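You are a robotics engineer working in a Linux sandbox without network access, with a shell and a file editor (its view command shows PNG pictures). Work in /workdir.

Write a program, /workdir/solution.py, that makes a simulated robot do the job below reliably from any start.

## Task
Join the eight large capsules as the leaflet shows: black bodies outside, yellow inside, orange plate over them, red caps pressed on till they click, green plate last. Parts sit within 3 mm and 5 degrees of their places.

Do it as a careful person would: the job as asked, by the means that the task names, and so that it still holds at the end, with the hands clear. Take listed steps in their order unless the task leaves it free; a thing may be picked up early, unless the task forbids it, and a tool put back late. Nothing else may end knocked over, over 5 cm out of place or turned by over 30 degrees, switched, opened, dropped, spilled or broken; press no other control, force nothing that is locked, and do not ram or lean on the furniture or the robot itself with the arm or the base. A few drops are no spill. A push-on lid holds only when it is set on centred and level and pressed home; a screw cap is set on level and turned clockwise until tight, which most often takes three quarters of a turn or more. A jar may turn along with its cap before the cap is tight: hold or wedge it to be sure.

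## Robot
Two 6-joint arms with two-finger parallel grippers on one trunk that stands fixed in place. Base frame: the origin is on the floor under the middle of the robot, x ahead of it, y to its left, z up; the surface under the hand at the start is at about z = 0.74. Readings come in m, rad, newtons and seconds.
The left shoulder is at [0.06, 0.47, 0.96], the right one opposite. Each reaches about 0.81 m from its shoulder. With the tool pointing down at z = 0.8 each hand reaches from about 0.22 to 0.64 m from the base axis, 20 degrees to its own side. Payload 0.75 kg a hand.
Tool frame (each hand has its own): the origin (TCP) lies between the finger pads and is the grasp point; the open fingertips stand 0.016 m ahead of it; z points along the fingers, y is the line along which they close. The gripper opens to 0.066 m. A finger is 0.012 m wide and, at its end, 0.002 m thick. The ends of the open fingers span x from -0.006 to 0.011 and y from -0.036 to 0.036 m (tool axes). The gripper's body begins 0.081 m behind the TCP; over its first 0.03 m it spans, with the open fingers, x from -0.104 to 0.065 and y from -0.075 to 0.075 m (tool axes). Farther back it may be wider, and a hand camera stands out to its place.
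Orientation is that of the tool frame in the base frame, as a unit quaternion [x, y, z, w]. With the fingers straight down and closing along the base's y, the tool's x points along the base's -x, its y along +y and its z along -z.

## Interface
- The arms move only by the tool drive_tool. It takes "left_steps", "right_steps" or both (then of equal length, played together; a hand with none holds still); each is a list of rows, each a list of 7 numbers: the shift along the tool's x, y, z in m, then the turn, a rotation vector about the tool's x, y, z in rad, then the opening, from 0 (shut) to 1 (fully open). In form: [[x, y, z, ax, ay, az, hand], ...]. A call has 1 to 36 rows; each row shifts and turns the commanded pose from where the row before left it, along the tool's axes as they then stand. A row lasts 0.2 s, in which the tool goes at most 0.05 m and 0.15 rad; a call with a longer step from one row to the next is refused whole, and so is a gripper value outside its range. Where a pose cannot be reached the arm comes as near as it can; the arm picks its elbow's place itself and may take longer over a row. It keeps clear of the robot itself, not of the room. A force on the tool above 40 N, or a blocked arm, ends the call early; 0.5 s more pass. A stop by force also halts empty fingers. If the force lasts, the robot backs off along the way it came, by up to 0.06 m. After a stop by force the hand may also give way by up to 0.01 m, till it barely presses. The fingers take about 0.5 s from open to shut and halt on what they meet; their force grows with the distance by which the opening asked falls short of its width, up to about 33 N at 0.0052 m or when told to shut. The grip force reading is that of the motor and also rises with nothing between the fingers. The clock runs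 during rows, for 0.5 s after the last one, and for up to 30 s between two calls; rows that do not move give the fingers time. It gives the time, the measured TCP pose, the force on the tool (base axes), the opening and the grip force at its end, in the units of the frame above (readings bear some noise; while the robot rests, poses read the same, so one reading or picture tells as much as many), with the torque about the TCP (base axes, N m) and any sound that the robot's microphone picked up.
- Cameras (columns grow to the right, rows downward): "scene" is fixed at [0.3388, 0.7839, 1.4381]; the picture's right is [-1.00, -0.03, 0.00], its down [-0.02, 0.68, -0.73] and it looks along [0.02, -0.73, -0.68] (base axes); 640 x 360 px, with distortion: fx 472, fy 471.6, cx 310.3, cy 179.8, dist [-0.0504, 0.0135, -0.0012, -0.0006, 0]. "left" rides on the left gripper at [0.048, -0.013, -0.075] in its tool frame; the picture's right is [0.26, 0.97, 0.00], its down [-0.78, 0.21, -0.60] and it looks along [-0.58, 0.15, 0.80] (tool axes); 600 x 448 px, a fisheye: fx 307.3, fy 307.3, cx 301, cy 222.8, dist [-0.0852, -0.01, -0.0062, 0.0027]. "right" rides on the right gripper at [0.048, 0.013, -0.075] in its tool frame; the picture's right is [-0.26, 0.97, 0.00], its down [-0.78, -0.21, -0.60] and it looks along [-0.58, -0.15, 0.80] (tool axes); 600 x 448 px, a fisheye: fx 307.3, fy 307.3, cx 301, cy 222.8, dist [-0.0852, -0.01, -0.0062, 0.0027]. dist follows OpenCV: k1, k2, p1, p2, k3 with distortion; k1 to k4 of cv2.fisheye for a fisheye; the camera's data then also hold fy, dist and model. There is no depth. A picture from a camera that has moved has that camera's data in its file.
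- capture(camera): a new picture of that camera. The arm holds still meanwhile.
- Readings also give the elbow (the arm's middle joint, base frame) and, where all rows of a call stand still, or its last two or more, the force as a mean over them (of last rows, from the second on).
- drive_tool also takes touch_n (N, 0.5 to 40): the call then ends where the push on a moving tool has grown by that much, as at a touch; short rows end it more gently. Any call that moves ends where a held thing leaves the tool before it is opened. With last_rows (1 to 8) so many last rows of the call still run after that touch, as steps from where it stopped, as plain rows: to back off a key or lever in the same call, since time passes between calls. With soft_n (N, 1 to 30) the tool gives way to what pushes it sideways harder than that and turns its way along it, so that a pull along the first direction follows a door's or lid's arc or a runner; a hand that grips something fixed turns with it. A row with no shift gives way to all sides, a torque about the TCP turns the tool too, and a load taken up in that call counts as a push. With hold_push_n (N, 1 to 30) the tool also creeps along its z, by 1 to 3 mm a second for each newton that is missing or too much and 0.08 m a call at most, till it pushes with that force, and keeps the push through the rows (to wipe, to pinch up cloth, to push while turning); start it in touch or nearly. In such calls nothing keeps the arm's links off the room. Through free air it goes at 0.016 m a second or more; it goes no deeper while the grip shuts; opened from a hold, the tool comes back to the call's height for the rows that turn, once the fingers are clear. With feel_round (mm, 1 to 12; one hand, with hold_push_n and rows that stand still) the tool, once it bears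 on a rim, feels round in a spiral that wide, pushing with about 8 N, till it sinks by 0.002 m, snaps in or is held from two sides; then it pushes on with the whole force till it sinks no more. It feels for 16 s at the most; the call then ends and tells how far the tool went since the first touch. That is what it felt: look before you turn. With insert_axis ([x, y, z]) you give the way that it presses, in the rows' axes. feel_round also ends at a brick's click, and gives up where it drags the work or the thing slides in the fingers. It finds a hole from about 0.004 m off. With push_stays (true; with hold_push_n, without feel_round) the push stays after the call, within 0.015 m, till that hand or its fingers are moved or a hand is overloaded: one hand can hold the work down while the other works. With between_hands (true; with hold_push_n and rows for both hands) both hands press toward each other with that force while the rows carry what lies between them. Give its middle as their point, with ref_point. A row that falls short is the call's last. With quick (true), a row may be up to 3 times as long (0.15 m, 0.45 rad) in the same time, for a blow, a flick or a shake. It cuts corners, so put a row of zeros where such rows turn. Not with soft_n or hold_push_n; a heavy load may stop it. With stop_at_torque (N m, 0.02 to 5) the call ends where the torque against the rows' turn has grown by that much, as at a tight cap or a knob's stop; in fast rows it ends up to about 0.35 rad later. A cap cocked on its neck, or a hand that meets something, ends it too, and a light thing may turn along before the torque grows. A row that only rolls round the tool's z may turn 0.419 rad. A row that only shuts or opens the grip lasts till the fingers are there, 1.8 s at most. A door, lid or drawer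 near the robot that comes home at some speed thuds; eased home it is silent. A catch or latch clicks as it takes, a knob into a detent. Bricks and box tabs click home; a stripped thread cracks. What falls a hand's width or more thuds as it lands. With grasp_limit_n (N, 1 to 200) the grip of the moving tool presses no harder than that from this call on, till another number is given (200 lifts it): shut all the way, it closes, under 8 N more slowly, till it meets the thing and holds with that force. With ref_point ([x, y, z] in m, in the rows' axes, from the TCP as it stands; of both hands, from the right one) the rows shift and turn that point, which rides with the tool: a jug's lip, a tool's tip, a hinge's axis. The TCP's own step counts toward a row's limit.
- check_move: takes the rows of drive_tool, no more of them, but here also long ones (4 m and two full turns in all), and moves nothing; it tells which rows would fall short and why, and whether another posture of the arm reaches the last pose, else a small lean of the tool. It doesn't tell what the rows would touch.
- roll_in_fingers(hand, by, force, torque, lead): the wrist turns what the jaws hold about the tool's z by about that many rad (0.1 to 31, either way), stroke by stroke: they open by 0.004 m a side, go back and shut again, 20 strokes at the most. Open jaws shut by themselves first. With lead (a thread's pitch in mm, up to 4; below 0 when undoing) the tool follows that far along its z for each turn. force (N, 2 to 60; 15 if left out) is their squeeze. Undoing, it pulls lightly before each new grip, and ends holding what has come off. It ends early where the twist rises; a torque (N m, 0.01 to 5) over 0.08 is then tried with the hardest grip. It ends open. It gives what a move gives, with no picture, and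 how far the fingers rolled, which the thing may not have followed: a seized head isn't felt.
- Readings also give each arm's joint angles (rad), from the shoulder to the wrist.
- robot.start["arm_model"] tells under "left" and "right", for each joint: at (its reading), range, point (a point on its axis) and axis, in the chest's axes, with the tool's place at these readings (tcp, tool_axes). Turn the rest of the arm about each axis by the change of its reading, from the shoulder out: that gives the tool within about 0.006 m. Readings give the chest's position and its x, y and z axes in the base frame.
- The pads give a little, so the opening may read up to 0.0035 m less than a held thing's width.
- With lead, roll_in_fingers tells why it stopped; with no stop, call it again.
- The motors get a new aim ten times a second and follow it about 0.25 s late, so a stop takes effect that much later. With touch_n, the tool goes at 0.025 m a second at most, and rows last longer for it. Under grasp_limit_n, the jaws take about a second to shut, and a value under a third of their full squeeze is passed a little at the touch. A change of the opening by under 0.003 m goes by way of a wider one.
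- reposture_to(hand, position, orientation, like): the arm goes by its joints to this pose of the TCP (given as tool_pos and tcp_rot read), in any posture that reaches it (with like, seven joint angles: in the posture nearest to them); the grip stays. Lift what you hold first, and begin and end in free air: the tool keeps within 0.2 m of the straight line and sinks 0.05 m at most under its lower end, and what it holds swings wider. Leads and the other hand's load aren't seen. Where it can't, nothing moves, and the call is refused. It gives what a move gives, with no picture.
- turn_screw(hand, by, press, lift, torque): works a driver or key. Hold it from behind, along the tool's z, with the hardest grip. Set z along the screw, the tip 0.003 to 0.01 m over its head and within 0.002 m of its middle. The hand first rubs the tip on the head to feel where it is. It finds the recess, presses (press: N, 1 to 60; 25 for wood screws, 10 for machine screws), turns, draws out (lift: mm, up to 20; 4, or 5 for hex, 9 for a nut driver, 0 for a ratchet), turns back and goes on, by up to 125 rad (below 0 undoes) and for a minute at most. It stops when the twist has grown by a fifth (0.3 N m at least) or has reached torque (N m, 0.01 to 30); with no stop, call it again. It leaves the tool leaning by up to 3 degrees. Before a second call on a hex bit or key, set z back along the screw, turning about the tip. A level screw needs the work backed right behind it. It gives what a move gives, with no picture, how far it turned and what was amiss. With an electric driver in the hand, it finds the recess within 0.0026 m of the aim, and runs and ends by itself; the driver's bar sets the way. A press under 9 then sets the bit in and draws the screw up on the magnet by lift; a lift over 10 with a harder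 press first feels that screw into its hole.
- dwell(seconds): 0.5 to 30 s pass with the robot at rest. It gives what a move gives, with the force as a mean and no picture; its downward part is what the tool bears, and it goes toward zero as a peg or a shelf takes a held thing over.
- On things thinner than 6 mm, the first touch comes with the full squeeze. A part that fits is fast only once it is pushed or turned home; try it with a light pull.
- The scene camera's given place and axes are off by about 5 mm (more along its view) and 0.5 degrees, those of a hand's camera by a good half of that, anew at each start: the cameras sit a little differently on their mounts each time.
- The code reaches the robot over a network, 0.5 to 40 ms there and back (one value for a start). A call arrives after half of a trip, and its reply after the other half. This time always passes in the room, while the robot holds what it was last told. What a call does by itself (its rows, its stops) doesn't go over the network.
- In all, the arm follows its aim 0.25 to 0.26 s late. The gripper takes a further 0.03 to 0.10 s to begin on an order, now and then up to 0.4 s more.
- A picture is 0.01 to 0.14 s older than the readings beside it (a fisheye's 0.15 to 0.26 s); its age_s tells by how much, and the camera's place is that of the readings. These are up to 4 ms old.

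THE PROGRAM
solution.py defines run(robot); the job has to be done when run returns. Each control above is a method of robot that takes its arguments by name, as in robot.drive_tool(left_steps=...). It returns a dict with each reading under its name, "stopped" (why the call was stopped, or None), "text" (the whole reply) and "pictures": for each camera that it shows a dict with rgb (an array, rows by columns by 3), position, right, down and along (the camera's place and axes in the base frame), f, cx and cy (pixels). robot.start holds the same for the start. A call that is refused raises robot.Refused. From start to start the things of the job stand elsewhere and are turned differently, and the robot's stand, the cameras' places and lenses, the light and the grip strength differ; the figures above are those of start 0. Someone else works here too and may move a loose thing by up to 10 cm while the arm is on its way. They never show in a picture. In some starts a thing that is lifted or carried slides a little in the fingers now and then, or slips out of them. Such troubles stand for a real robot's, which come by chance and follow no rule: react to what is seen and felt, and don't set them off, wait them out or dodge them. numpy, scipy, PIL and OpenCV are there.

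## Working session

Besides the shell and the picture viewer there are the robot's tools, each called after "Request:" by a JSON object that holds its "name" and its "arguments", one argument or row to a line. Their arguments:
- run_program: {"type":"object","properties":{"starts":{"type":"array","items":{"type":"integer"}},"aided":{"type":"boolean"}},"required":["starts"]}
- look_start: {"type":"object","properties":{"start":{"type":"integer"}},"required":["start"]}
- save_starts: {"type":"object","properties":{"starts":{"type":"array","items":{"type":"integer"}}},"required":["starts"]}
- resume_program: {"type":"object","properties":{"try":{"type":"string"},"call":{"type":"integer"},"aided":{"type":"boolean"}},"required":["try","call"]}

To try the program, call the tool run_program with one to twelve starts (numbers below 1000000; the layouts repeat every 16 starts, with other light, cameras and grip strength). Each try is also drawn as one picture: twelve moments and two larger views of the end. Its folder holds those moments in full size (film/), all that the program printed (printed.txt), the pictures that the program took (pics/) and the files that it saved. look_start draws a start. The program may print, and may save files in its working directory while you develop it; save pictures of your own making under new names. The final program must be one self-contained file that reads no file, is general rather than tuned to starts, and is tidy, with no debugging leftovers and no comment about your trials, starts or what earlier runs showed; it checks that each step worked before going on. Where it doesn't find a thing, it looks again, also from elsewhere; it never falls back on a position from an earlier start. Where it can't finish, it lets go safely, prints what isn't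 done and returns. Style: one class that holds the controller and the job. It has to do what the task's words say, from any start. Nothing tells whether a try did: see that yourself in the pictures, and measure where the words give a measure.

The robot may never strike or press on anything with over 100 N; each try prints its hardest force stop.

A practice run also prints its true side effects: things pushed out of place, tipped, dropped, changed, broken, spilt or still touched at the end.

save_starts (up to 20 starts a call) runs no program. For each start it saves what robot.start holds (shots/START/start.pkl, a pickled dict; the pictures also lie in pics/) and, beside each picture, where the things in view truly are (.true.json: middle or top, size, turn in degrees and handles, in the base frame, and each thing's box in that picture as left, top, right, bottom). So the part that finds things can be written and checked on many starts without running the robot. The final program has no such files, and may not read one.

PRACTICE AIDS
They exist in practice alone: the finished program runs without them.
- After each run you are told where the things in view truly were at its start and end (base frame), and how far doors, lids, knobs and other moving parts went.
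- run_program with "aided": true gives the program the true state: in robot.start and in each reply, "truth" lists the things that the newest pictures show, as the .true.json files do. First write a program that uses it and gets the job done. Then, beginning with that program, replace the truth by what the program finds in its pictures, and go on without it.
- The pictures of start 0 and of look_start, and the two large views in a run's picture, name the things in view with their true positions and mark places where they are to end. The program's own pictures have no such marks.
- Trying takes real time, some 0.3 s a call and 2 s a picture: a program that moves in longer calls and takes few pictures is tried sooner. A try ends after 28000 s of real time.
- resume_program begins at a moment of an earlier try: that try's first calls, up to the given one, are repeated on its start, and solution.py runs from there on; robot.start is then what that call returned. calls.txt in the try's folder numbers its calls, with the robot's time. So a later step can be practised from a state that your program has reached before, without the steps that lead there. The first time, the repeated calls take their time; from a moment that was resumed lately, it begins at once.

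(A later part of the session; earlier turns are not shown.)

```bash
cd /workdir; cat src/h_plan.py src/k_job.py
```

```text
    # ------------------------------------------------------------------------------------------ planning

    def surroundings(self):
        """The fixture, and room left for the leaflet behind it, the things beside it and the robot's stand."""
        heights = fixture_heights()
        x, y = np.indices(MAP_SHAPE) * MAP_CELL + MAP_CORNER[:, None, None]
        heights = np.where((x > 0.197) & (np.abs(y) < 0.27), np.minimum(TABLE + 1.8 * (x - 0.158), 0.97), heights)
        heights = np.where(np.abs(y) > 0.59, 0.85, heights).astype(np.float32)
        raise_area(heights, apply(self.base, np.c_[corners((0, 0), np.array([0.195, 0.7])), np.zeros(4)]), 0.84)
        for arm in self.arms:
            raise_disc(heights, apply(self.base, arm.shoulder), 0.09, 1.02)
        return heights

    def heights(self, without=None):
        """The height map of all that stands about, but for what a hand is about to take."""
        heights = self.ground.copy()
        for thing in self.things:
            if thing is not without:
                points = apply(thing.pose, thing.shape.hull)
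                raise_area(heights, points, points[:, 2].max())
        return heights

    def skyline(self):
        """The heights to keep above when travelling; a loose part may have come to stand anywhere."""
        return widened(np.maximum(self.heights(), TALLEST), 0.016)

    def carried_points(self, arm):
        points = hand_points(arm.opening * FULL_GAP)
        return np.vstack([points, apply(arm.in_hand, arm.held.shape.hull[::3])]) if arm.held else points

    def margins(self, without=None, built=False):
        """Height maps widened by each margin, as things stand or with the fixture fully built up."""
        heights = self.heights(without)
        if built:
            raise_area(heights, corners((0, 0), PLATE_HALF - 0.002), BUILT_TOP)
        return [(widened(heights, margin), price) for margin, price in MARGINS]

    def pose_costs(self, arm, tools, margins, gap):
        """How awkward each tool pose is for an arm that comes down to it; infinite where it cannot be."""
        costs = np.full(tools.shape[:-2], np.inf)
        able = (tools[..., 2, 2] < -0.35) & (np.abs(tools[..., 2, 1]) < 0.35)
        able[able] = joint_room(self.joints_for(arm, shifted(tools[able], HOVER * UP))) > 0
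        able[able] = joint_room(self.joints_for(arm, tools[able])) > 0.02
        tools, joints = tools[able], self.joints_for(arm, tools[able])
        slant = np.arccos(np.clip(tools[:, 2, :3] @ unit(arm.mount[:3, 3] - PAD), -1, 1))
        cost = (2 * np.maximum(0.95 - joints[:, 2], 0) + 2 * np.maximum(0.6 - joints[:, 4], 0) + 0.15 * joints[:, 3] ** 2
                + 2 * np.maximum(0.15 - joint_room(joints), 0) + np.minimum(1.5 * slant ** 2, 0.4 + 0.2 * slant))
        placed = apply(tools.astype(np.float32), hand_points(gap))
        at = cells(placed) @ [MAP_SHAPE[1], 1]
        for heights, price in margins:
            cost[(placed[..., 2] - heights.ravel()[at]).min(1, initial=1) < 0.0005] += price
        costs[able] = cost
        return costs

    def grip_costs(self, shape, way, poses, margins, gap):
        """Costs by arm, pose and grip of having a thing in the hand at these poses."""
        tools = poses[:, None] @ inverse(way.grips)
        if len(shape.spins) > 2:
            tools[np.abs(tools[..., 2, 1]) > 0.02] = pose()
        return np.array([self.pose_costs(arm, tools, margins, gap) + way.costs for arm in self.arms])

    def pick_costs(self, thing, way, margins):
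        return self.grip_costs(thing.shape, way, thing.pose @ pose(turn=thing.shape.spins), margins, way.gap)

    def free_spots(self, thing):
        """Bare, level spots for a thing's middle: some between the arms, and some near it and easy to reach."""
        spots, room = TABLE_GRID[::3, ::3].reshape(-1, 3).copy(), widened(self.heights(thing), 0.024)
        spots[:, 2] = height_at(self.floor, spots)
        flat = (height_at(room, spots) <= spots[:, 2]) & (-height_at(widened(-self.floor, 0.028), spots) >= spots[:, 2])
        spots = spots[flat & (spots[:, 2] < BOARD + 0.001)] + thing.shape.half * UP
        spans = np.array([np.linalg.norm((spots - apply(self.base, arm.shoulder))[:, :2], axis=1) for arm in self.arms])
        way = np.linalg.norm(spots - thing.pose[:3, 3], axis=1)
        return [(spot, 0) for rank in (spans.max(0) + 0.05 * way, np.abs(spans.min(0) - 0.48) + 0.4 * way)
                for spot in spread_out(spots[np.argsort(rank)], 0.05, 5)]

    def stations(self, thing):
        """Places where a thing can be put down for a new grip, each with the depth that guides it there."""
        shape, heights = thing.shape, self.heights(thing)
        if shape is CAP:
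            return self.free_spots(thing)
        if shape is BODY:
            free = height_at(widened(heights, 0.008), RACK_HOLES) < RACK_TOP + 0.001
            return [(socket, RACK_TOP - BOARD) for socket in SOCKETS[:len(RACK_HOLES)][free]]
        return [(spot + shape.half * UP, 0) for spot in np.c_[PLATE_RESTS, [REST_TOP] * 2]
                if height_at(heights, shape.hull * 1.1 + spot).max() < REST_TOP + 0.001]

    def cheapest(self, thing, way, picks, puts, places, extras, depth, final=False):
        """The move with the arm and grip for which taking a thing and putting it at one of the places costs least."""
        totals = picks.min(1) + (puts + np.reshape(extras, (-1, 1))).min(1) + [[0.3 * (arm.side != self.working)] for arm in self.arms]
        side, grip = np.unravel_index(totals.argmin(), totals.shape)
        return SimpleNamespace(cost=totals.min(), arm=self.arms[side], way=way, grip=way.grips[grip], places=places, extras=extras,
                               start=thing.pose @ pose(turn=thing.shape.spins[picks[side, :, grip].argmin()]), depth=depth, final=final)

    def laid(self, shape, spot, margins, ends):
        """A part's poses on its side at a spot, each with the cost of taking it again for a move that costs so much by grip."""
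        way, places = shape.ways[0], np.vstack([tilted(shape, spot, sign * shape.tilts[1]) for sign in (1, -1)])
        costs = (self.grip_costs(shape, way, places, margins, way.gap) + ends[:, None]).min((0, 2)).reshape(2, -1)
        return places, 1.5 + np.minimum(costs, np.roll(costs[::-1], len(HEADINGS) // 2, 1)).ravel().clip(None, 12)

    def detours(self, thing, way, picks, ends):
        """The moves that put a thing down at a station, each with the cost of going on from there.

        A fallen cap is stood up there, perhaps with a lean that it loses by itself. Any fallen part may first be
        laid on its side at a better heading.
        """
        shape, margins, usual = thing.shape, self.margins(thing, built=thing.kind in PARTS), thing.shape.ways[0]
        fallen, options = tilt_of(thing.pose) > 1, []
        for spot, depth in self.stations(thing):
            upright = self.grip_costs(shape, usual, pose(spot, shape.spins), margins, usual.gap)
            onward = 1.5 + (upright.min(1) + ends).min()
            if shape is CAP and fallen:
                onward, leaning = min(onward, 9), np.minimum(np.roll(upright, 2, 2), np.roll(upright, -2, 2)).min(1)
                options += [(tilted(shape, spot, lean), onward + 2 * abs(lean), 0) for lean in (-0.26, -0.13, 0, 0.13, 0.26)]
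                places, extras = self.laid(shape, spot, margins, leaning)
                options.append((places, onward + extras, 0))
            else:
                options.append((pose(spot, shape.spins), onward, depth))
        if shape is BODY and fallen:
            options += [(*self.laid(shape, spot, margins, ends), 0) for spot, _ in self.free_spots(thing)]
        for places, extras, depth in options:
            yield self.cheapest(thing, way, picks, self.grip_costs(shape, way, places, margins, way.gap), places, extras, depth)

    def route(self, thing, seat, depth, straight=True):
        """The next move that brings a thing to its seat, straight if that is allowed and easy, else by a station."""
        shape, margins, seats, moves = thing.shape, self.margins(thing), pose(seat, thing.shape.spins), []
        puts = self.grip_costs(shape, shape.ways[0], seats, margins, shape.ways[0].release)
        for way in shape.ways:
            picks = self.pick_costs(thing, way, margins)
            if straight and way is shape.ways[0]:
                moves.append(self.cheapest(thing, way, picks, puts, seats, 0.0, depth, final=True))
            if all(move.cost > 3 for move in moves) and np.isfinite(picks).any():
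                moves += self.detours(thing, way, picks, puts.min(1))
        if not any(np.isfinite(move.cost) for move in moves):
            raise RuntimeError(f"there is no way to take the {thing.kind} part")
        return min(moves, key=lambda move: move.cost)

    def gets_hemmed_in(self, thing):
        """Whether a loose part will be much harder to take once the fixture is built up."""
        now, later = (self.pick_costs(thing, thing.shape.ways[0], self.margins(thing, built)).min() for built in (False, True))
        return later > now + 2

    def vantage(self, arm, target, distance, variety=0.0):
        """A tool pose, near the present one, from which the arm's camera looks down on a place, from higher if need be."""
        turns = hand_turn(HEADINGS[:, None], np.linspace(-0.8, 0.5, 27)).reshape(-1, 3, 3)
        turns, sights = np.tile(turns, (2, 1, 1)), unit(np.repeat([(-0.33, 0, 0.94), (-0.05, 0, 1)], len(turns), 0))
        rays = (turns @ sights[..., None])[..., 0]
        tools = pose(target - turns @ arm.mount[:3, 3] - distance * rays, turns)
        joints = self.joints_for(arm, tools)
        costs = (8 * (1 + rays[:, 2]) + 0.08 * np.abs(joints - arm.joints).sum(1) + 0.2 * joints[:, 3] ** 2 + 0.7 * sights[:, 0]
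                 + variety * np.cos(np.arctan2(turns[:, 1, 1], turns[:, 0, 1]) - self.random.uniform(0, 2 * np.pi)))
        costs[~(joint_room(joints) > 0.05)] = np.inf
        heights, points = self.skyline(), hand_points(FULL_GAP)
        for index in np.argsort(costs)[:np.isfinite(costs).sum()]:
            if clearance(heights, tools[index], points) > 0.01:
                return tools[index]
        if distance < 0.25:
            return self.vantage(arm, target, 1.22 * distance, variety)
        raise RuntimeError(f"the {arm.side} camera cannot get over that place")


    # ------------------------------------------------------------------------------------------ the steps

    def is_seated(self, picture, thing, seat):
        """Whether a picture shows a thing at its seat."""
        if thing.kind in PLATES:
            seen = self.fit_plate(picture, thing, [0.001, 0.001, 0.008, 0.04, 0.04, 0.01])
            ends = apply(thing.pose, thing.shape.tips + thing.shape.half * UP) - seat
            return seen and np.abs(ends[:, 2]).max() < 0.0025 and np.linalg.norm(ends.mean(0)) < 0.003
        score, frame = matched(picture, thing.kind, pose(seat), 8)
        return score > 0.4 and np.linalg.norm(frame[:3, 3] - seat) < 0.003

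    def unseated(self, steps, picture=None):
        """Those of these steps whose thing shows at its seat neither in the picture nor in further views."""
        for variety in (0, 0, 1, 1, 1)[picture is None:]:
            if steps:
                middle = np.mean([STEPS[k][1] for k in steps], 0)
                picture = picture or self.view(self.nearest_arm(middle), middle, 0.18, variety)
                steps, picture = [k for k in steps if not self.is_seated(picture, self.seated[k], STEPS[k][1])], None
        return steps

    def check_seats(self, steps, picture=None):
        """Looks at what these steps have seated; a step whose thing is not there is to do again."""
        for k in self.unseated(steps, picture):
            self.seated.pop(k).seated = False
        if any(k not in self.seated for k in steps):
            raise RuntimeError("a part is not in its seat")

    def next_thing(self, kind, seat):
        """The loose thing to take for a seat; one that has gone missing is searched for first."""
        if self.missing(kind) > self.unfound[kind] or min((thing.tries for thing in self.loose(kind)), default=3) == 3:
            self.search_for(kind)
        if not self.loose(kind):
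            raise RuntimeError(f"no loose {kind} part is in sight")
        return min(self.loose(kind), key=lambda thing: thing.tries + np.linalg.norm(thing.pose[:3, 3] - seat))

    def do_step(self, index):
        """Brings one thing to its seat, by as many moves as that takes."""
        kind, seat, depth = STEPS[index]
        if kind in PLATES and not self.loose(kind):
            self.search_for(kind)
        if kind in PLATES and all(abs(plate.pose[0, 3]) > 0.06 or abs(plate.pose[1, 3]) > 0.17 for plate in self.loose(kind)):
            self.check_seats([k for k in self.seated if STEPS[k][0] in COVERED[kind]])
        thing = self.next_thing(kind, seat)
        thing.tries += 1
        for _ in range(6):
            self.inspect(thing)
            if thing.shape is not CAP and np.linalg.norm((thing.pose[:3, 3] - seat) * [1, 1, 0.1]) < 0.003:
                return self.finish_step(index, thing)
            move = self.route(thing, seat, depth)
            self.pick(thing, move)
            self.put(move.arm, move)
            if move.final:
                return self.finish_step(index, thing, self.look(move.arm))
        raise RuntimeError(f"the {kind} part gets no nearer to its seat")

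    def finish_step(self, index, thing, picture=None):
        """Makes sure that a thing is in its seat; a plate that has stuck on its way there is pressed down."""
        self.seated[index], thing.seated = thing, True
        for _ in range(4 * (thing.kind in PLATES)):
            if not self.unseated([index], picture):
                return
            picture = None
            if np.linalg.norm(thing.pose[:2, 3]) > 0.005 or not self.attempt(self.press_down, thing):
                break
        self.check_seats([index], picture)

    def bring_out(self, thing):
        """Moves a part that would get hemmed in to a station, and has it taken first of its kind."""
        thing.tries = -1
        self.inspect(thing)
        move = self.route(thing, *next(step[1:] for step in STEPS if step[0] == thing.kind), straight=False)
        self.pick(thing, move)
        self.put(move.arm, move)

    def attempt(self, action, *arguments):
        """Whether an action worked."""
        try:
            action(*arguments)
        except (RuntimeError, self.robot.Refused) as trouble:
            print("setback:", trouble)
            return False
        return True

    def run(self):
        if any(self.attempt(self.begin) for _ in range(3)):
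            for thing in [thing for thing in self.things if thing.kind in PARTS and self.gets_hemmed_in(thing)]:
                if not self.attempt(self.bring_out, thing):
                    self.recover()
            for _ in range(len(STEPS) + SPARE_ATTEMPTS):
                if self.steps_left() and not self.attempt(self.do_step, self.steps_left()[0]):
                    self.recover()
        for arm in self.arms:
            self.attempt(self.park, arm)
        left = [f"step {k + 1} ({STEPS[k][0]})" for k in self.steps_left()]
        print("not done: " + ", ".join(left) if left else "done")


def run(robot):
    CapsuleJob(robot).run()
```

```bash
cd /workdir; cat src/i_find.py src/d_room.py; cat dev/wrap.py
```

```text
    # ------------------------------------------------------------------------------------------ finding things

    def add_thing(self, kind, frame, doubt, lead=0.0):
        self.things.append(SimpleNamespace(kind=kind, shape=SHAPES[kind], pose=frame, doubt=doubt, lead=lead, tries=0, seated=False))

    def forget(self, thing):
        self.things = [other for other in self.things if other is not thing]
        self.last_place = thing.pose[:3, 3]

    def loose(self, kind):
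        return [thing for thing in self.things if thing.kind == kind and not thing.seated]

    def steps_left(self):
        return [k for k in range(len(STEPS)) if k not in self.seated]

    def needed(self, kind):
        return sum(STEPS[k][0] == kind for k in self.steps_left())

    def missing(self, kind):
        return self.needed(kind) - len(self.loose(kind))

    def observe(self, picture):
        """Brings what is known of the loose things up to date with a picture."""
        floor = self.floor.copy()
        for kind in filter(self.needed, PLATES):
            self.note_plate(picture, kind)
        for plate in (thing for thing in self.things if thing.kind in PLATES):
            top = np.zeros_like(floor)
            raise_area(top, apply(plate.pose, plate.shape.hull), 1)
            floor[top > 0] = (plate.seated or plate.doubt < 1) * (plate.pose[2, 3] + plate.shape.half)
        for kind in filter(self.needed, PARTS):
            misleading = [thing for thing in self.things if (thing.kind == kind if thing.seated else thing.kind in PLATES and kind != "red")]
            self.note_parts(without(picture, misleading), kind, floor)

    def note_plate(self, picture, kind):
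        """Gathers a plate's colour on a grid over the table; its rough pose comes from that unless it is known better."""
        points, evidence = TABLE_GRID.reshape(-1, 3), self.evidence[kind].reshape(-1)
        seen = in_sight(picture, points, self.ground)
        if kind == "green" and self.needed("orange"):
            seen &= (np.abs(points[:, :2]) > STEEL_HALF).any(1)
        evidence[seen] += 0.6 * (lookup(picture.maps[kind], pixels_of(picture, points[seen])) - 0.3 - evidence[seen])
        fullness, rough = best_box(self.evidence[kind])
        if fullness < 0.1:
            return
        if not self.loose(kind):
            self.add_thing(kind, rough, 2.0)
        plate = self.loose(kind)[0]
        if plate.doubt > 1 or np.linalg.norm((plate.pose - rough)[:2, 3]) > 0.025:
            plate.pose, plate.doubt = rough, 2.0

    def note_parts(self, picture, kind, floor):
        def apart(thing):
            return np.linalg.norm((thing.pose - seen.pose)[:2, 3])

        missed = self.loose(kind)
        for seen in list(sightings(picture, kind, floor, self.ground)):
            known = min((thing for thing in self.things if thing.kind == kind), key=apart, default=None)
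            if known and apart(known) < 0.022 and any(known is thing for thing in missed):
                missed = [thing for thing in missed if thing is not known]
                if seen.doubt < 1.3 * known.doubt or apart(known) > 0.016:
                    known.pose, known.doubt, known.lead = seen.pose, seen.doubt, seen.lead
            elif seen.sure and (not known or apart(known) > 0.014):
                self.add_thing(kind, seen.pose, seen.doubt, seen.lead)
        for thing in missed:
            points = apply(thing.pose, thing.shape.hull * 0.8)
            sight = picture.camera[:3, 3] - thing.pose[:3, 3]
            if (np.linalg.norm(sight) < 0.35 and unit(sight)[2] > 0.8 and in_sight(picture, points, self.ground).all()
                    and lookup(picture.maps[kind], pixels_of(picture, points)).mean() < 0.1):
                self.forget(thing)

    def view(self, arm, target, distance, variety=0.0, gap=FULL_GAP):
        """Takes an empty hand's camera over a place, and notes what it sees."""
        self.use(arm)
        self.travel(arm, self.vantage(arm, target, distance, variety), gap)
        if arm.measured < 3:
            self.measure_mount(arm, self.take_picture(arm.side))
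        picture = self.look(arm)
        self.observe(picture)
        return picture

    def nearest_arm(self, place):
        def span(arm):
            return np.linalg.norm((place - apply(self.base, arm.shoulder))[:2])
        return min(self.arms, key=lambda arm: 0 if arm.side == self.working and span(arm) < 0.66 else span(arm))

    def overview(self, arm, y):
        """A picture from high above the table, for which the fixture's place need not be known."""
        self.use(arm)
        self.travel(arm, self.vantage(arm, np.array([0.48, y, BOARD]), 0.36), FULL_GAP)
        return self.hand_picture(arm)

    def begin(self):
        """Finds the fixture, with the fixed camera or else with those of the hands, and then the loose things."""
        for arm in self.arms:
            self.park(arm)
        picture = self.take_picture("scene")
        seen = self.place_fixture(picture, 0.008)
        if not seen and not any(self.place_fixture(self.overview(arm, y), 0.04) for arm in self.arms for y in (0, 0.1, -0.1)):
            raise RuntimeError("the fixture is not in sight")
        self.ground = self.surroundings()
        if seen:
            add_colour_maps(picture, board_colour(picture))
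            self.observe(picture)
        for arm, place in self.lookouts():
            self.view(arm, place, 0.27, gap=FULL_GAP / (1 + (arm.measured == 1)))

    def lookouts(self):
        """Places all over the table, each with the arm that looks at it."""
        return [(arm, np.array([x, y * np.sign(arm.shoulder[1]), BOARD]))
                for arm in sorted(self.arms, key=lambda arm: (arm.side != self.working, arm.side == "left")) for x, y in LOOKOUTS]

    def search_for(self, kind):
        """Looks where a thing was last, then over the table and at the plates, till one more thing of a kind is known."""
        count, last = len(self.loose(kind)), np.r_[self.last_place[:2], BOARD]
        for arm, place in [(self.nearest_arm(last), last)] + self.lookouts():
            if len(self.loose(kind)) <= count:
                self.attempt(self.view, arm, place + np.r_[self.random.normal(0, 0.02, 2), 0], self.random.uniform(0.2, 0.28), 0.5)
        for plate in [plate for other in PLATES if kind in PARTS for plate in self.loose(other)]:
            if len(self.loose(kind)) <= count:
                self.attempt(self.inspect, plate)
        self.unfound[kind] = self.missing(kind)

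    def fit_plate(self, picture, plate, spreads):
        """Fits a plate's pose to its edges in a picture; True if enough of them show."""
        others = [thing for thing in self.things if thing is not plate and not thing.seated]
        found = search(without(picture, others), inverse(picture.camera) @ plate.pose, rim_outline(plate.shape.edges), np.diag(spreads))
        if found.score > 20 and found.share > 0.2:
            plate.pose = plate.pose @ twist(found.step)
            return True
        return False

    def inspect(self, thing):
        """Looks at a thing closely from above to learn just how it rests."""
        arm = self.nearest_arm(thing.pose[:3, 3])
        for variety, nearness in ((0, 1.0), (0.5, 1.12), (0.5, 0.95), (1, 1.2)):
            if thing.kind in PARTS:
                thing.doubt = 9.0
                self.view(arm, thing.pose[:3, 3], nearness * 0.15, variety)
                if thing.doubt < 1 and thing.lead > 0.04:
                    return
                if not any(other is thing for other in self.things):
                    break
                continue
            picture = self.view(arm, thing.pose[:3, 3], nearness * 0.22, variety)
            if self.fit_plate(picture, thing, [0.008, 0.01, 0.012, 0.12, 0.12, 0.08]):
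                self.fit_plate(picture, thing, [0.002, 0.002, 0.006, 0.05, 0.05, 0.02])
                thing.doubt = 0.5
                self.observe(picture)
                return
            thing.doubt = 9.0
        self.forget(thing)
        raise RuntimeError(f"the {thing.kind} part is not where it was seen")

    def confirm(self, arm, thing):
        """Checks from near by that a thing is still at its place, and corrects that place."""
        picture = self.look(arm)
        if thing.kind in PLATES:
            there = self.fit_plate(picture, thing, [0.002, 0.002, 0.002, 0.015, 0.015, 0.015])
        else:
            eye, points = picture.camera[:3, 3], apply(thing.pose, thing.shape.hull * 0.7)
            sight = eye - thing.pose[:3, 3]
            nearer = [other for other in self.things if np.linalg.norm(eye - other.pose[:3, 3]) < np.linalg.norm(sight)]
            shown = in_view(without(picture, nearer), points)
            score, frame = matched(picture, thing.kind, thing.pose, int(picture.focal[0] * 0.006 / np.linalg.norm(sight)))
            there = score > 0.4 or shown.mean() < 0.4 or lookup(picture.maps[thing.kind], pixels_of(picture, points[shown])).mean() > 0.6
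            if score > 0.4 and unit(sight)[2] > 0.75:
                thing.pose = frame
        if not there:
            thing.doubt = 9.0
            self.observe(picture)
            raise RuntimeError(f"the {thing.kind} part has moved")

# ---------------------------------------------------------------------------------------------- room for the hand

MAP_CORNER, MAP_CELL, MAP_SHAPE = np.array([-0.6, -0.9]), 0.002, (550, 900)
TALLEST = BOARD + 2 * BODY.half                 # no loose part stands higher
HOVER = 0.05


def finger_slices(gap):
    """Points round the finger on the tool's +y side, for each of several cuts from its tip to its root."""
    sections = np.array([[15.5, -1.5, 8.8, 0, 2.6], [-15, -12.5, 15, 2, 15.5], [-40, -22, 22, 4, 30], [-55, -30, 30, 4, 44]])
    slices = []
    for z in (15.5, 12, 8, 4, 0, -5, -10, -15, -22, -30, -38, -46, -55, -68):
        back, front, inner, outer = (np.interp(-z, -sections[:, 0], column) for column in sections[:, 1:].T)
        slices.append(np.array([(x, y + gap * 500, z) for x in np.linspace(back, front, 3 if z > -12 else 5)
                                for y in np.linspace(inner, outer, 2 if z > -12 else 3)]) / 1e3)
    return slices


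def hand_points(gap):
    """Points on the fingers, and round the gripper's body with some margin, in the tool frame."""
    finger = np.vstack(finger_slices(gap))
    body = [(x, y, -74) for x in np.linspace(-42, 42, 7) for y in np.linspace(-82, 82, 13)]
    cameras = [(-55, -76), (-68, -78), (-81, -81), (-95, -84), (-110, -88), (-114, -105), (-114, -125),
               (40, -57), (52, -59), (63, -64), (70, -73), (76, -84), (76, -100)]
    body += [(x, y, z) for x, z in cameras for y in np.linspace(-38, 38, 7)]
    return np.vstack([finger, finger * [1, -1, 1], np.array(body) / 1e3])


def cells(points):
    return np.clip((points[..., :2] - MAP_CORNER) / MAP_CELL, 0, np.subtract(MAP_SHAPE, 1)).astype(int)


def height_at(heights, points):
    at = cells(np.asarray(points))
    return heights[at[..., 0], at[..., 1]]


def raise_area(heights, points, top):
    """Raises a height map to top within the convex hull of the points."""
    mask = np.zeros(MAP_SHAPE, np.uint8)
    at = (np.asarray(points)[:, 1::-1] - MAP_CORNER[::-1]) / MAP_CELL - 0.5
    cv2.fillConvexPoly(mask, cv2.convexHull(np.rint(at * 16).astype(np.int32)), 1, shift=4)
    np.maximum(heights, top, out=heights, where=mask > 0)


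def raise_disc(heights, centre, radius, top):
    raise_area(heights, ring_edges([centre[:2]], 0, radius, 0), top)


def widened(heights, margin):
    size = 2 * round(margin / MAP_CELL) + 1
    return cv2.dilate(heights, cv2.getStructuringElement(cv2.MORPH_ELLIPSE, (size, size)))


def clearance(heights, tools, points):
    """How far the lowest of the points stays above the height map, for each tool pose."""
    placed = apply(tools, points)
    return (placed[..., 2] - height_at(heights, placed)).min(-1)


def fixture_heights():
    heights = np.full(MAP_SHAPE, TABLE, np.float32)
    boxes = [(BOARD_MIDDLE, BOARD_HALF, BOARD), ((0, 0), STEEL_HALF, STEEL_TOP), ((0, 0), PLATE_HALF, BASE_TOP),
             *((rack, RACK_HALF, RACK_TOP) for rack in RACKS), *((rest, REST_HALF, REST_TOP) for rest in RESTS)]
    for middle, half, top in boxes:
        raise_area(heights, corners(middle, half - MAP_CELL / 2), top)
    for centres, radius, top in ((PEGS, 0.0055, PEG_TOP), (PINS, 0.0035, PIN_TOP)):
        for centre in centres:
            raise_disc(heights, centre, radius, top)
    return heights


def floor_levels():
    """The levels on which a loose part may rest; 0 where none can be."""
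    levels = np.zeros(MAP_SHAPE, np.float32)
    for middle, half, top in (((0.02, 0), (0.27, 0.58), TABLE), (BOARD_MIDDLE, BOARD_HALF + 0.002, BOARD),
                              ((0, 0), STEEL_HALF, STEEL_TOP), ((0, 0), PLATE_HALF, BASE_TOP),
                              *((rack, RACK_HALF, RACK_TOP) for rack in RACKS)):
        raise_area(levels, corners(middle, half), top)
    return levels


def spread_out(points, spacing, count):
    """The first few of the points that keep a spacing from each other."""
    chosen = []
    while len(points) and len(chosen) < count:
        chosen.append(points[0])
        points = points[np.linalg.norm(points - points[0], axis=1) > spacing]
    return chosen


"""Development wrapper: logging, truth comparison, checkpoints."""
import sys; sys.path.insert(0,'/workdir/dev')
from sol import *
import sol, pickle, json, os, re, time, glob, io, traceback
np.set_printoptions(suppress=True,linewidth=200,precision=1)
OS={0:(.47,.01),3:(.47,.01),6:(.47,.01),1:(.52,.11),2:(.52,-.04),4:(.52,-.04),9:(.52,-.04),5:(.57,.11),7:(.47,-.09),11:(.47,-.09),8:(.52,.06),10:(.52,.06),12:(.52,.06),13:(.52,-.09),14:(.57,.01),15:(.52,.01)}
KIND={'large charcoal capsule body':'black','large turmeric capsule body':'yellow','large red cap':'red','large middle plate':'orange','large capping plate':'green'}
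LOG=open('dev.log','w',buffering=1) if re.search(r'start\d+',os.getcwd()) else sys.stdout
class Spy:
    def __init__(s,robot,n=0): s.robot=robot; s.start=robot.start; s.n=n; s.truth=None; s.raw=None; s.t=robot.start.get('time',0); s.pic=0; s.last=robot.start
    def __getattr__(s,name):
        if name=='Refused': return s.robot.Refused
        def f(**k):
            r=getattr(s.robot,name)(**k); s.n+=1; s.t=r.get('time',s.t); s.last=r
            if name=='capture': s.raw=r['pictures'][k['camera']]; s.truth=r.get('truth'); s.pic+=1
            extra=[l for l in r['text'].split('\n') if not re.match(r'(time|left|right|chest|truth)',l)] if name!='capture' else []
            extra=[l for l in extra if l!='heard: snap' and not l.startswith('stops so far')]
            if extra: print('   #%d'%s.n,extra,file=LOG)
            return r
        return f
class P(pickle.Pickler):
    def persistent_id(s,o):
        for k,v in SHAPES.items():
            if o is v: return k
class U(pickle.Unpickler):
    def persistent_load(s,k): return SHAPES[k]
def mm(v): return '('+','.join('%.1f'%x for x in np.asarray(v)*1e3)+')'
class Dev(CapsuleJob):
    stop_after=99
    def __init__(s,robot):
        s.start_no=int(re.search(r'start(\d+)',os.getcwd()).group(1)); s.resumed=False
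        if robot.start['time']>0.5:
            for f in sorted(glob.glob(f'/workdir/runs/*_start{s.start_no}/state_*.pkl'),reverse=True):
                if abs(float(f.split('_t')[-1][:-4])-robot.start['time'])<0.06: break
            else: raise Exception('no state for time %s'%robot.start['time'])
            s.__dict__.update(U(open(f,'rb')).load()); s.robot=Spy(robot,int(f.split('state_')[-1].split('_')[0])); s.reply=robot.start; s.resumed=True
        else: super().__init__(Spy(robot))
        s.O=np.r_[OS[s.start_no%16],0]; os.makedirs('looks',exist_ok=True)
    def say(s,*a): print('%4d %5.0f'%(s.robot.n,s.robot.t),*a,file=LOG)
    def checkpoint(s):
        P(open('state_%d_t%.2f.pkl'%(s.robot.n,s.robot.t),'wb')).dump({k:v for k,v in s.__dict__.items() if k not in ('robot','reply')})
    def true(s,thing,frame=None):
        frame=thing.pose if frame is None else frame
        c=[t for t in s.robot.truth or [] if KIND.get(t['name'])==thing.kind]
        if not c: return ''
        t=min(c,key=lambda t:np.linalg.norm(t['centre']-s.O-frame[:3,3]))
        return 'true-est%s tilt %d/%d'%(mm(t['centre']-s.O-frame[:3,3]),t['tilt'],np.degrees(tilt_of(frame)))
    def begin(s):
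        if s.resumed: return
        super().begin(); s.say('base err',mm(inverse(s.base)[:3,3]-s.O),'things',' '.join('%s%s'%(t.kind[0],tuple((t.pose[:2,3]*1e3).round().astype(int).tolist())) for t in s.things))
    def look(s,arm):
        p=super().look(arm); s.last_look=None
        P(open('looks/%d.pkl'%s.robot.n,'wb')).dump(dict(raw={**s.robot.raw,'rgb':cv2.imencode('.png',s.robot.raw['rgb'])[1]},camera=p.camera,tool=s.tool(arm),side=arm.side,truth=s.robot.truth,gap=s.reply[arm.side+'_finger_gap'],O=s.O,white=np.median(arm.whites or [(5.35,.1,.03)],0),things=s.things,held=arm.held,in_hand=getattr(arm,'in_hand',None),caller=sys._getframe(1).f_code.co_name))
        f=s.fits.get('look')
        if f is not None and s.robot.n>40 and (f.score<15 or np.linalg.norm(f.step[:3])>0.003): s.say('   look sc %d sh %.2f step'%(f.score,f.share),mm(f.step[:3]))
        return p
    @property
    def fits(s): return FITS
    def do_step(s,i):
        s.checkpoint()
        if i>=s.stop_after: raise KeyboardInterrupt
        s.say('STEP',i,STEPS[i][0]); super().do_step(i); s.say('  seated',s.true(s.seated[i],pose(STEPS[i][1])))
    def inspect(s,thing):
        super().inspect(thing); t=thing; s.say('  inspect',mm(t.pose[:3,3]),'lead %.2f'%t.lead,s.true(t))
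    def route(s,*a,**k):
        m=super().route(*a,**k); tool=m.start@inverse(m.grip)
        s.say('  route',m.arm.side,'cost %.1f'%m.cost,'final' if m.final else 'via '+mm(m.places[0][:3,3]),'pitch %d'%np.degrees(np.arcsin(-tool[2,0]))); return m
    def confirm(s,arm,thing):
        before=thing.pose[:3,3].copy()
        try: super().confirm(arm,thing)
        finally: s.say('  confirm',s.score(thing),'moved',mm(thing.pose[:3,3]-before),s.true(thing))
    def score(s,thing):
        f=FITS.get('fit_plate'); return ('sc %d sh %.2f'%(f.score,f.share) if f else '') if thing.kind in PLATES else 'sc %.2f'%FITS.get('matched',0)
    def measure_hold(s,arm):
        before=arm.in_hand.copy(); super().measure_hold(arm); th=s.carried(arm)[0]; f=FITS.get('fit_plate' if th.kind in PLATES else 'fit_held')
        d=difference(before,arm.in_hand)
        s.say('  hold gap %.1f sc %d sh %.2f'%(s.reply[arm.side+'_finger_gap']*1e3,f.score,f.share),'chg',mm(d[:3]),np.degrees(d[3:]),s.true(th))
    def settle(s,arm,tool,points,within,axis=UP):
        n=s.robot.n; super().settle(arm,tool,points,within,axis); s.say('  settle n',s.robot.n-n,mm((apply(s.tool(arm),points)-apply(tool,points)).mean(0)))
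    def press_down(s,plate):
        s.say('  PRESS',mm(plate.pose[:3,3]),'tilt %.1f'%np.degrees(tilt_of(plate.pose))); super().press_down(plate)
    def lower(s,arm,place,depth,beyond):
        s.trace=[]; c=s.clicks; left=super().lower(arm,place,depth,beyond); s.say('  lower left %.1f'%(left*1e3),'click'*(s.clicks-c),' '.join(s.trace)); return left
    def is_seated(s,p,thing,seat):
        ok=super().is_seated(p,thing,seat)
        if not ok or thing.kind in PLATES: s.say('  is_seated',ok,s.score(thing),s.true(thing,pose(seat)))
        return ok
    def attempt(s,action,*a):
        def act(*a):
            try: action(*a)
            except Exception as e: s.say('SETBACK',getattr(action,'__name__',''),e); raise
        return super().attempt(act,*a)
    def check_grip(s,arm):
        super().check_grip(arm)
        if sys._getframe(1).f_code.co_name=='lower':
            f=sys._getframe(1).f_locals; s.trace.append('%s%.0f'%(mm((s.tool(arm)@arm.in_hand-f['place'])[:3,3]),s.reply[arm.side+'_wrist_force'][2]))
    def search_for(s,kind):
        s.say('SEARCH',kind); super().search_for(kind); s.say('  found',[mm(t.pose[:3,3]) for t in s.loose(kind)])
    def bring_out(s,thing):
        s.say('EARLY',thing.kind); super().bring_out(thing)
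FITS={}
def tap(name):
    inner=getattr(sol,name)
    def f(*a,**k):
        r=inner(*a,**k); FITS['matched' if name=='matched' else sys._getframe(1).f_code.co_name]=r[0] if name=='matched' else r; return r
    setattr(sol,name,f)
for name in ('fit','search','matched'): tap(name)
sol.SPARE_ATTEMPTS=6
sol.print=lambda *a: print(*a) if a[0][:4] in ("done","not ") else None
def run(robot,stop_after=99):
    job=Dev(robot); job.stop_after=stop_after
    try: job.run()
    except KeyboardInterrupt: print('halted')
    except Exception: traceback.print_exc(file=LOG); raise
```

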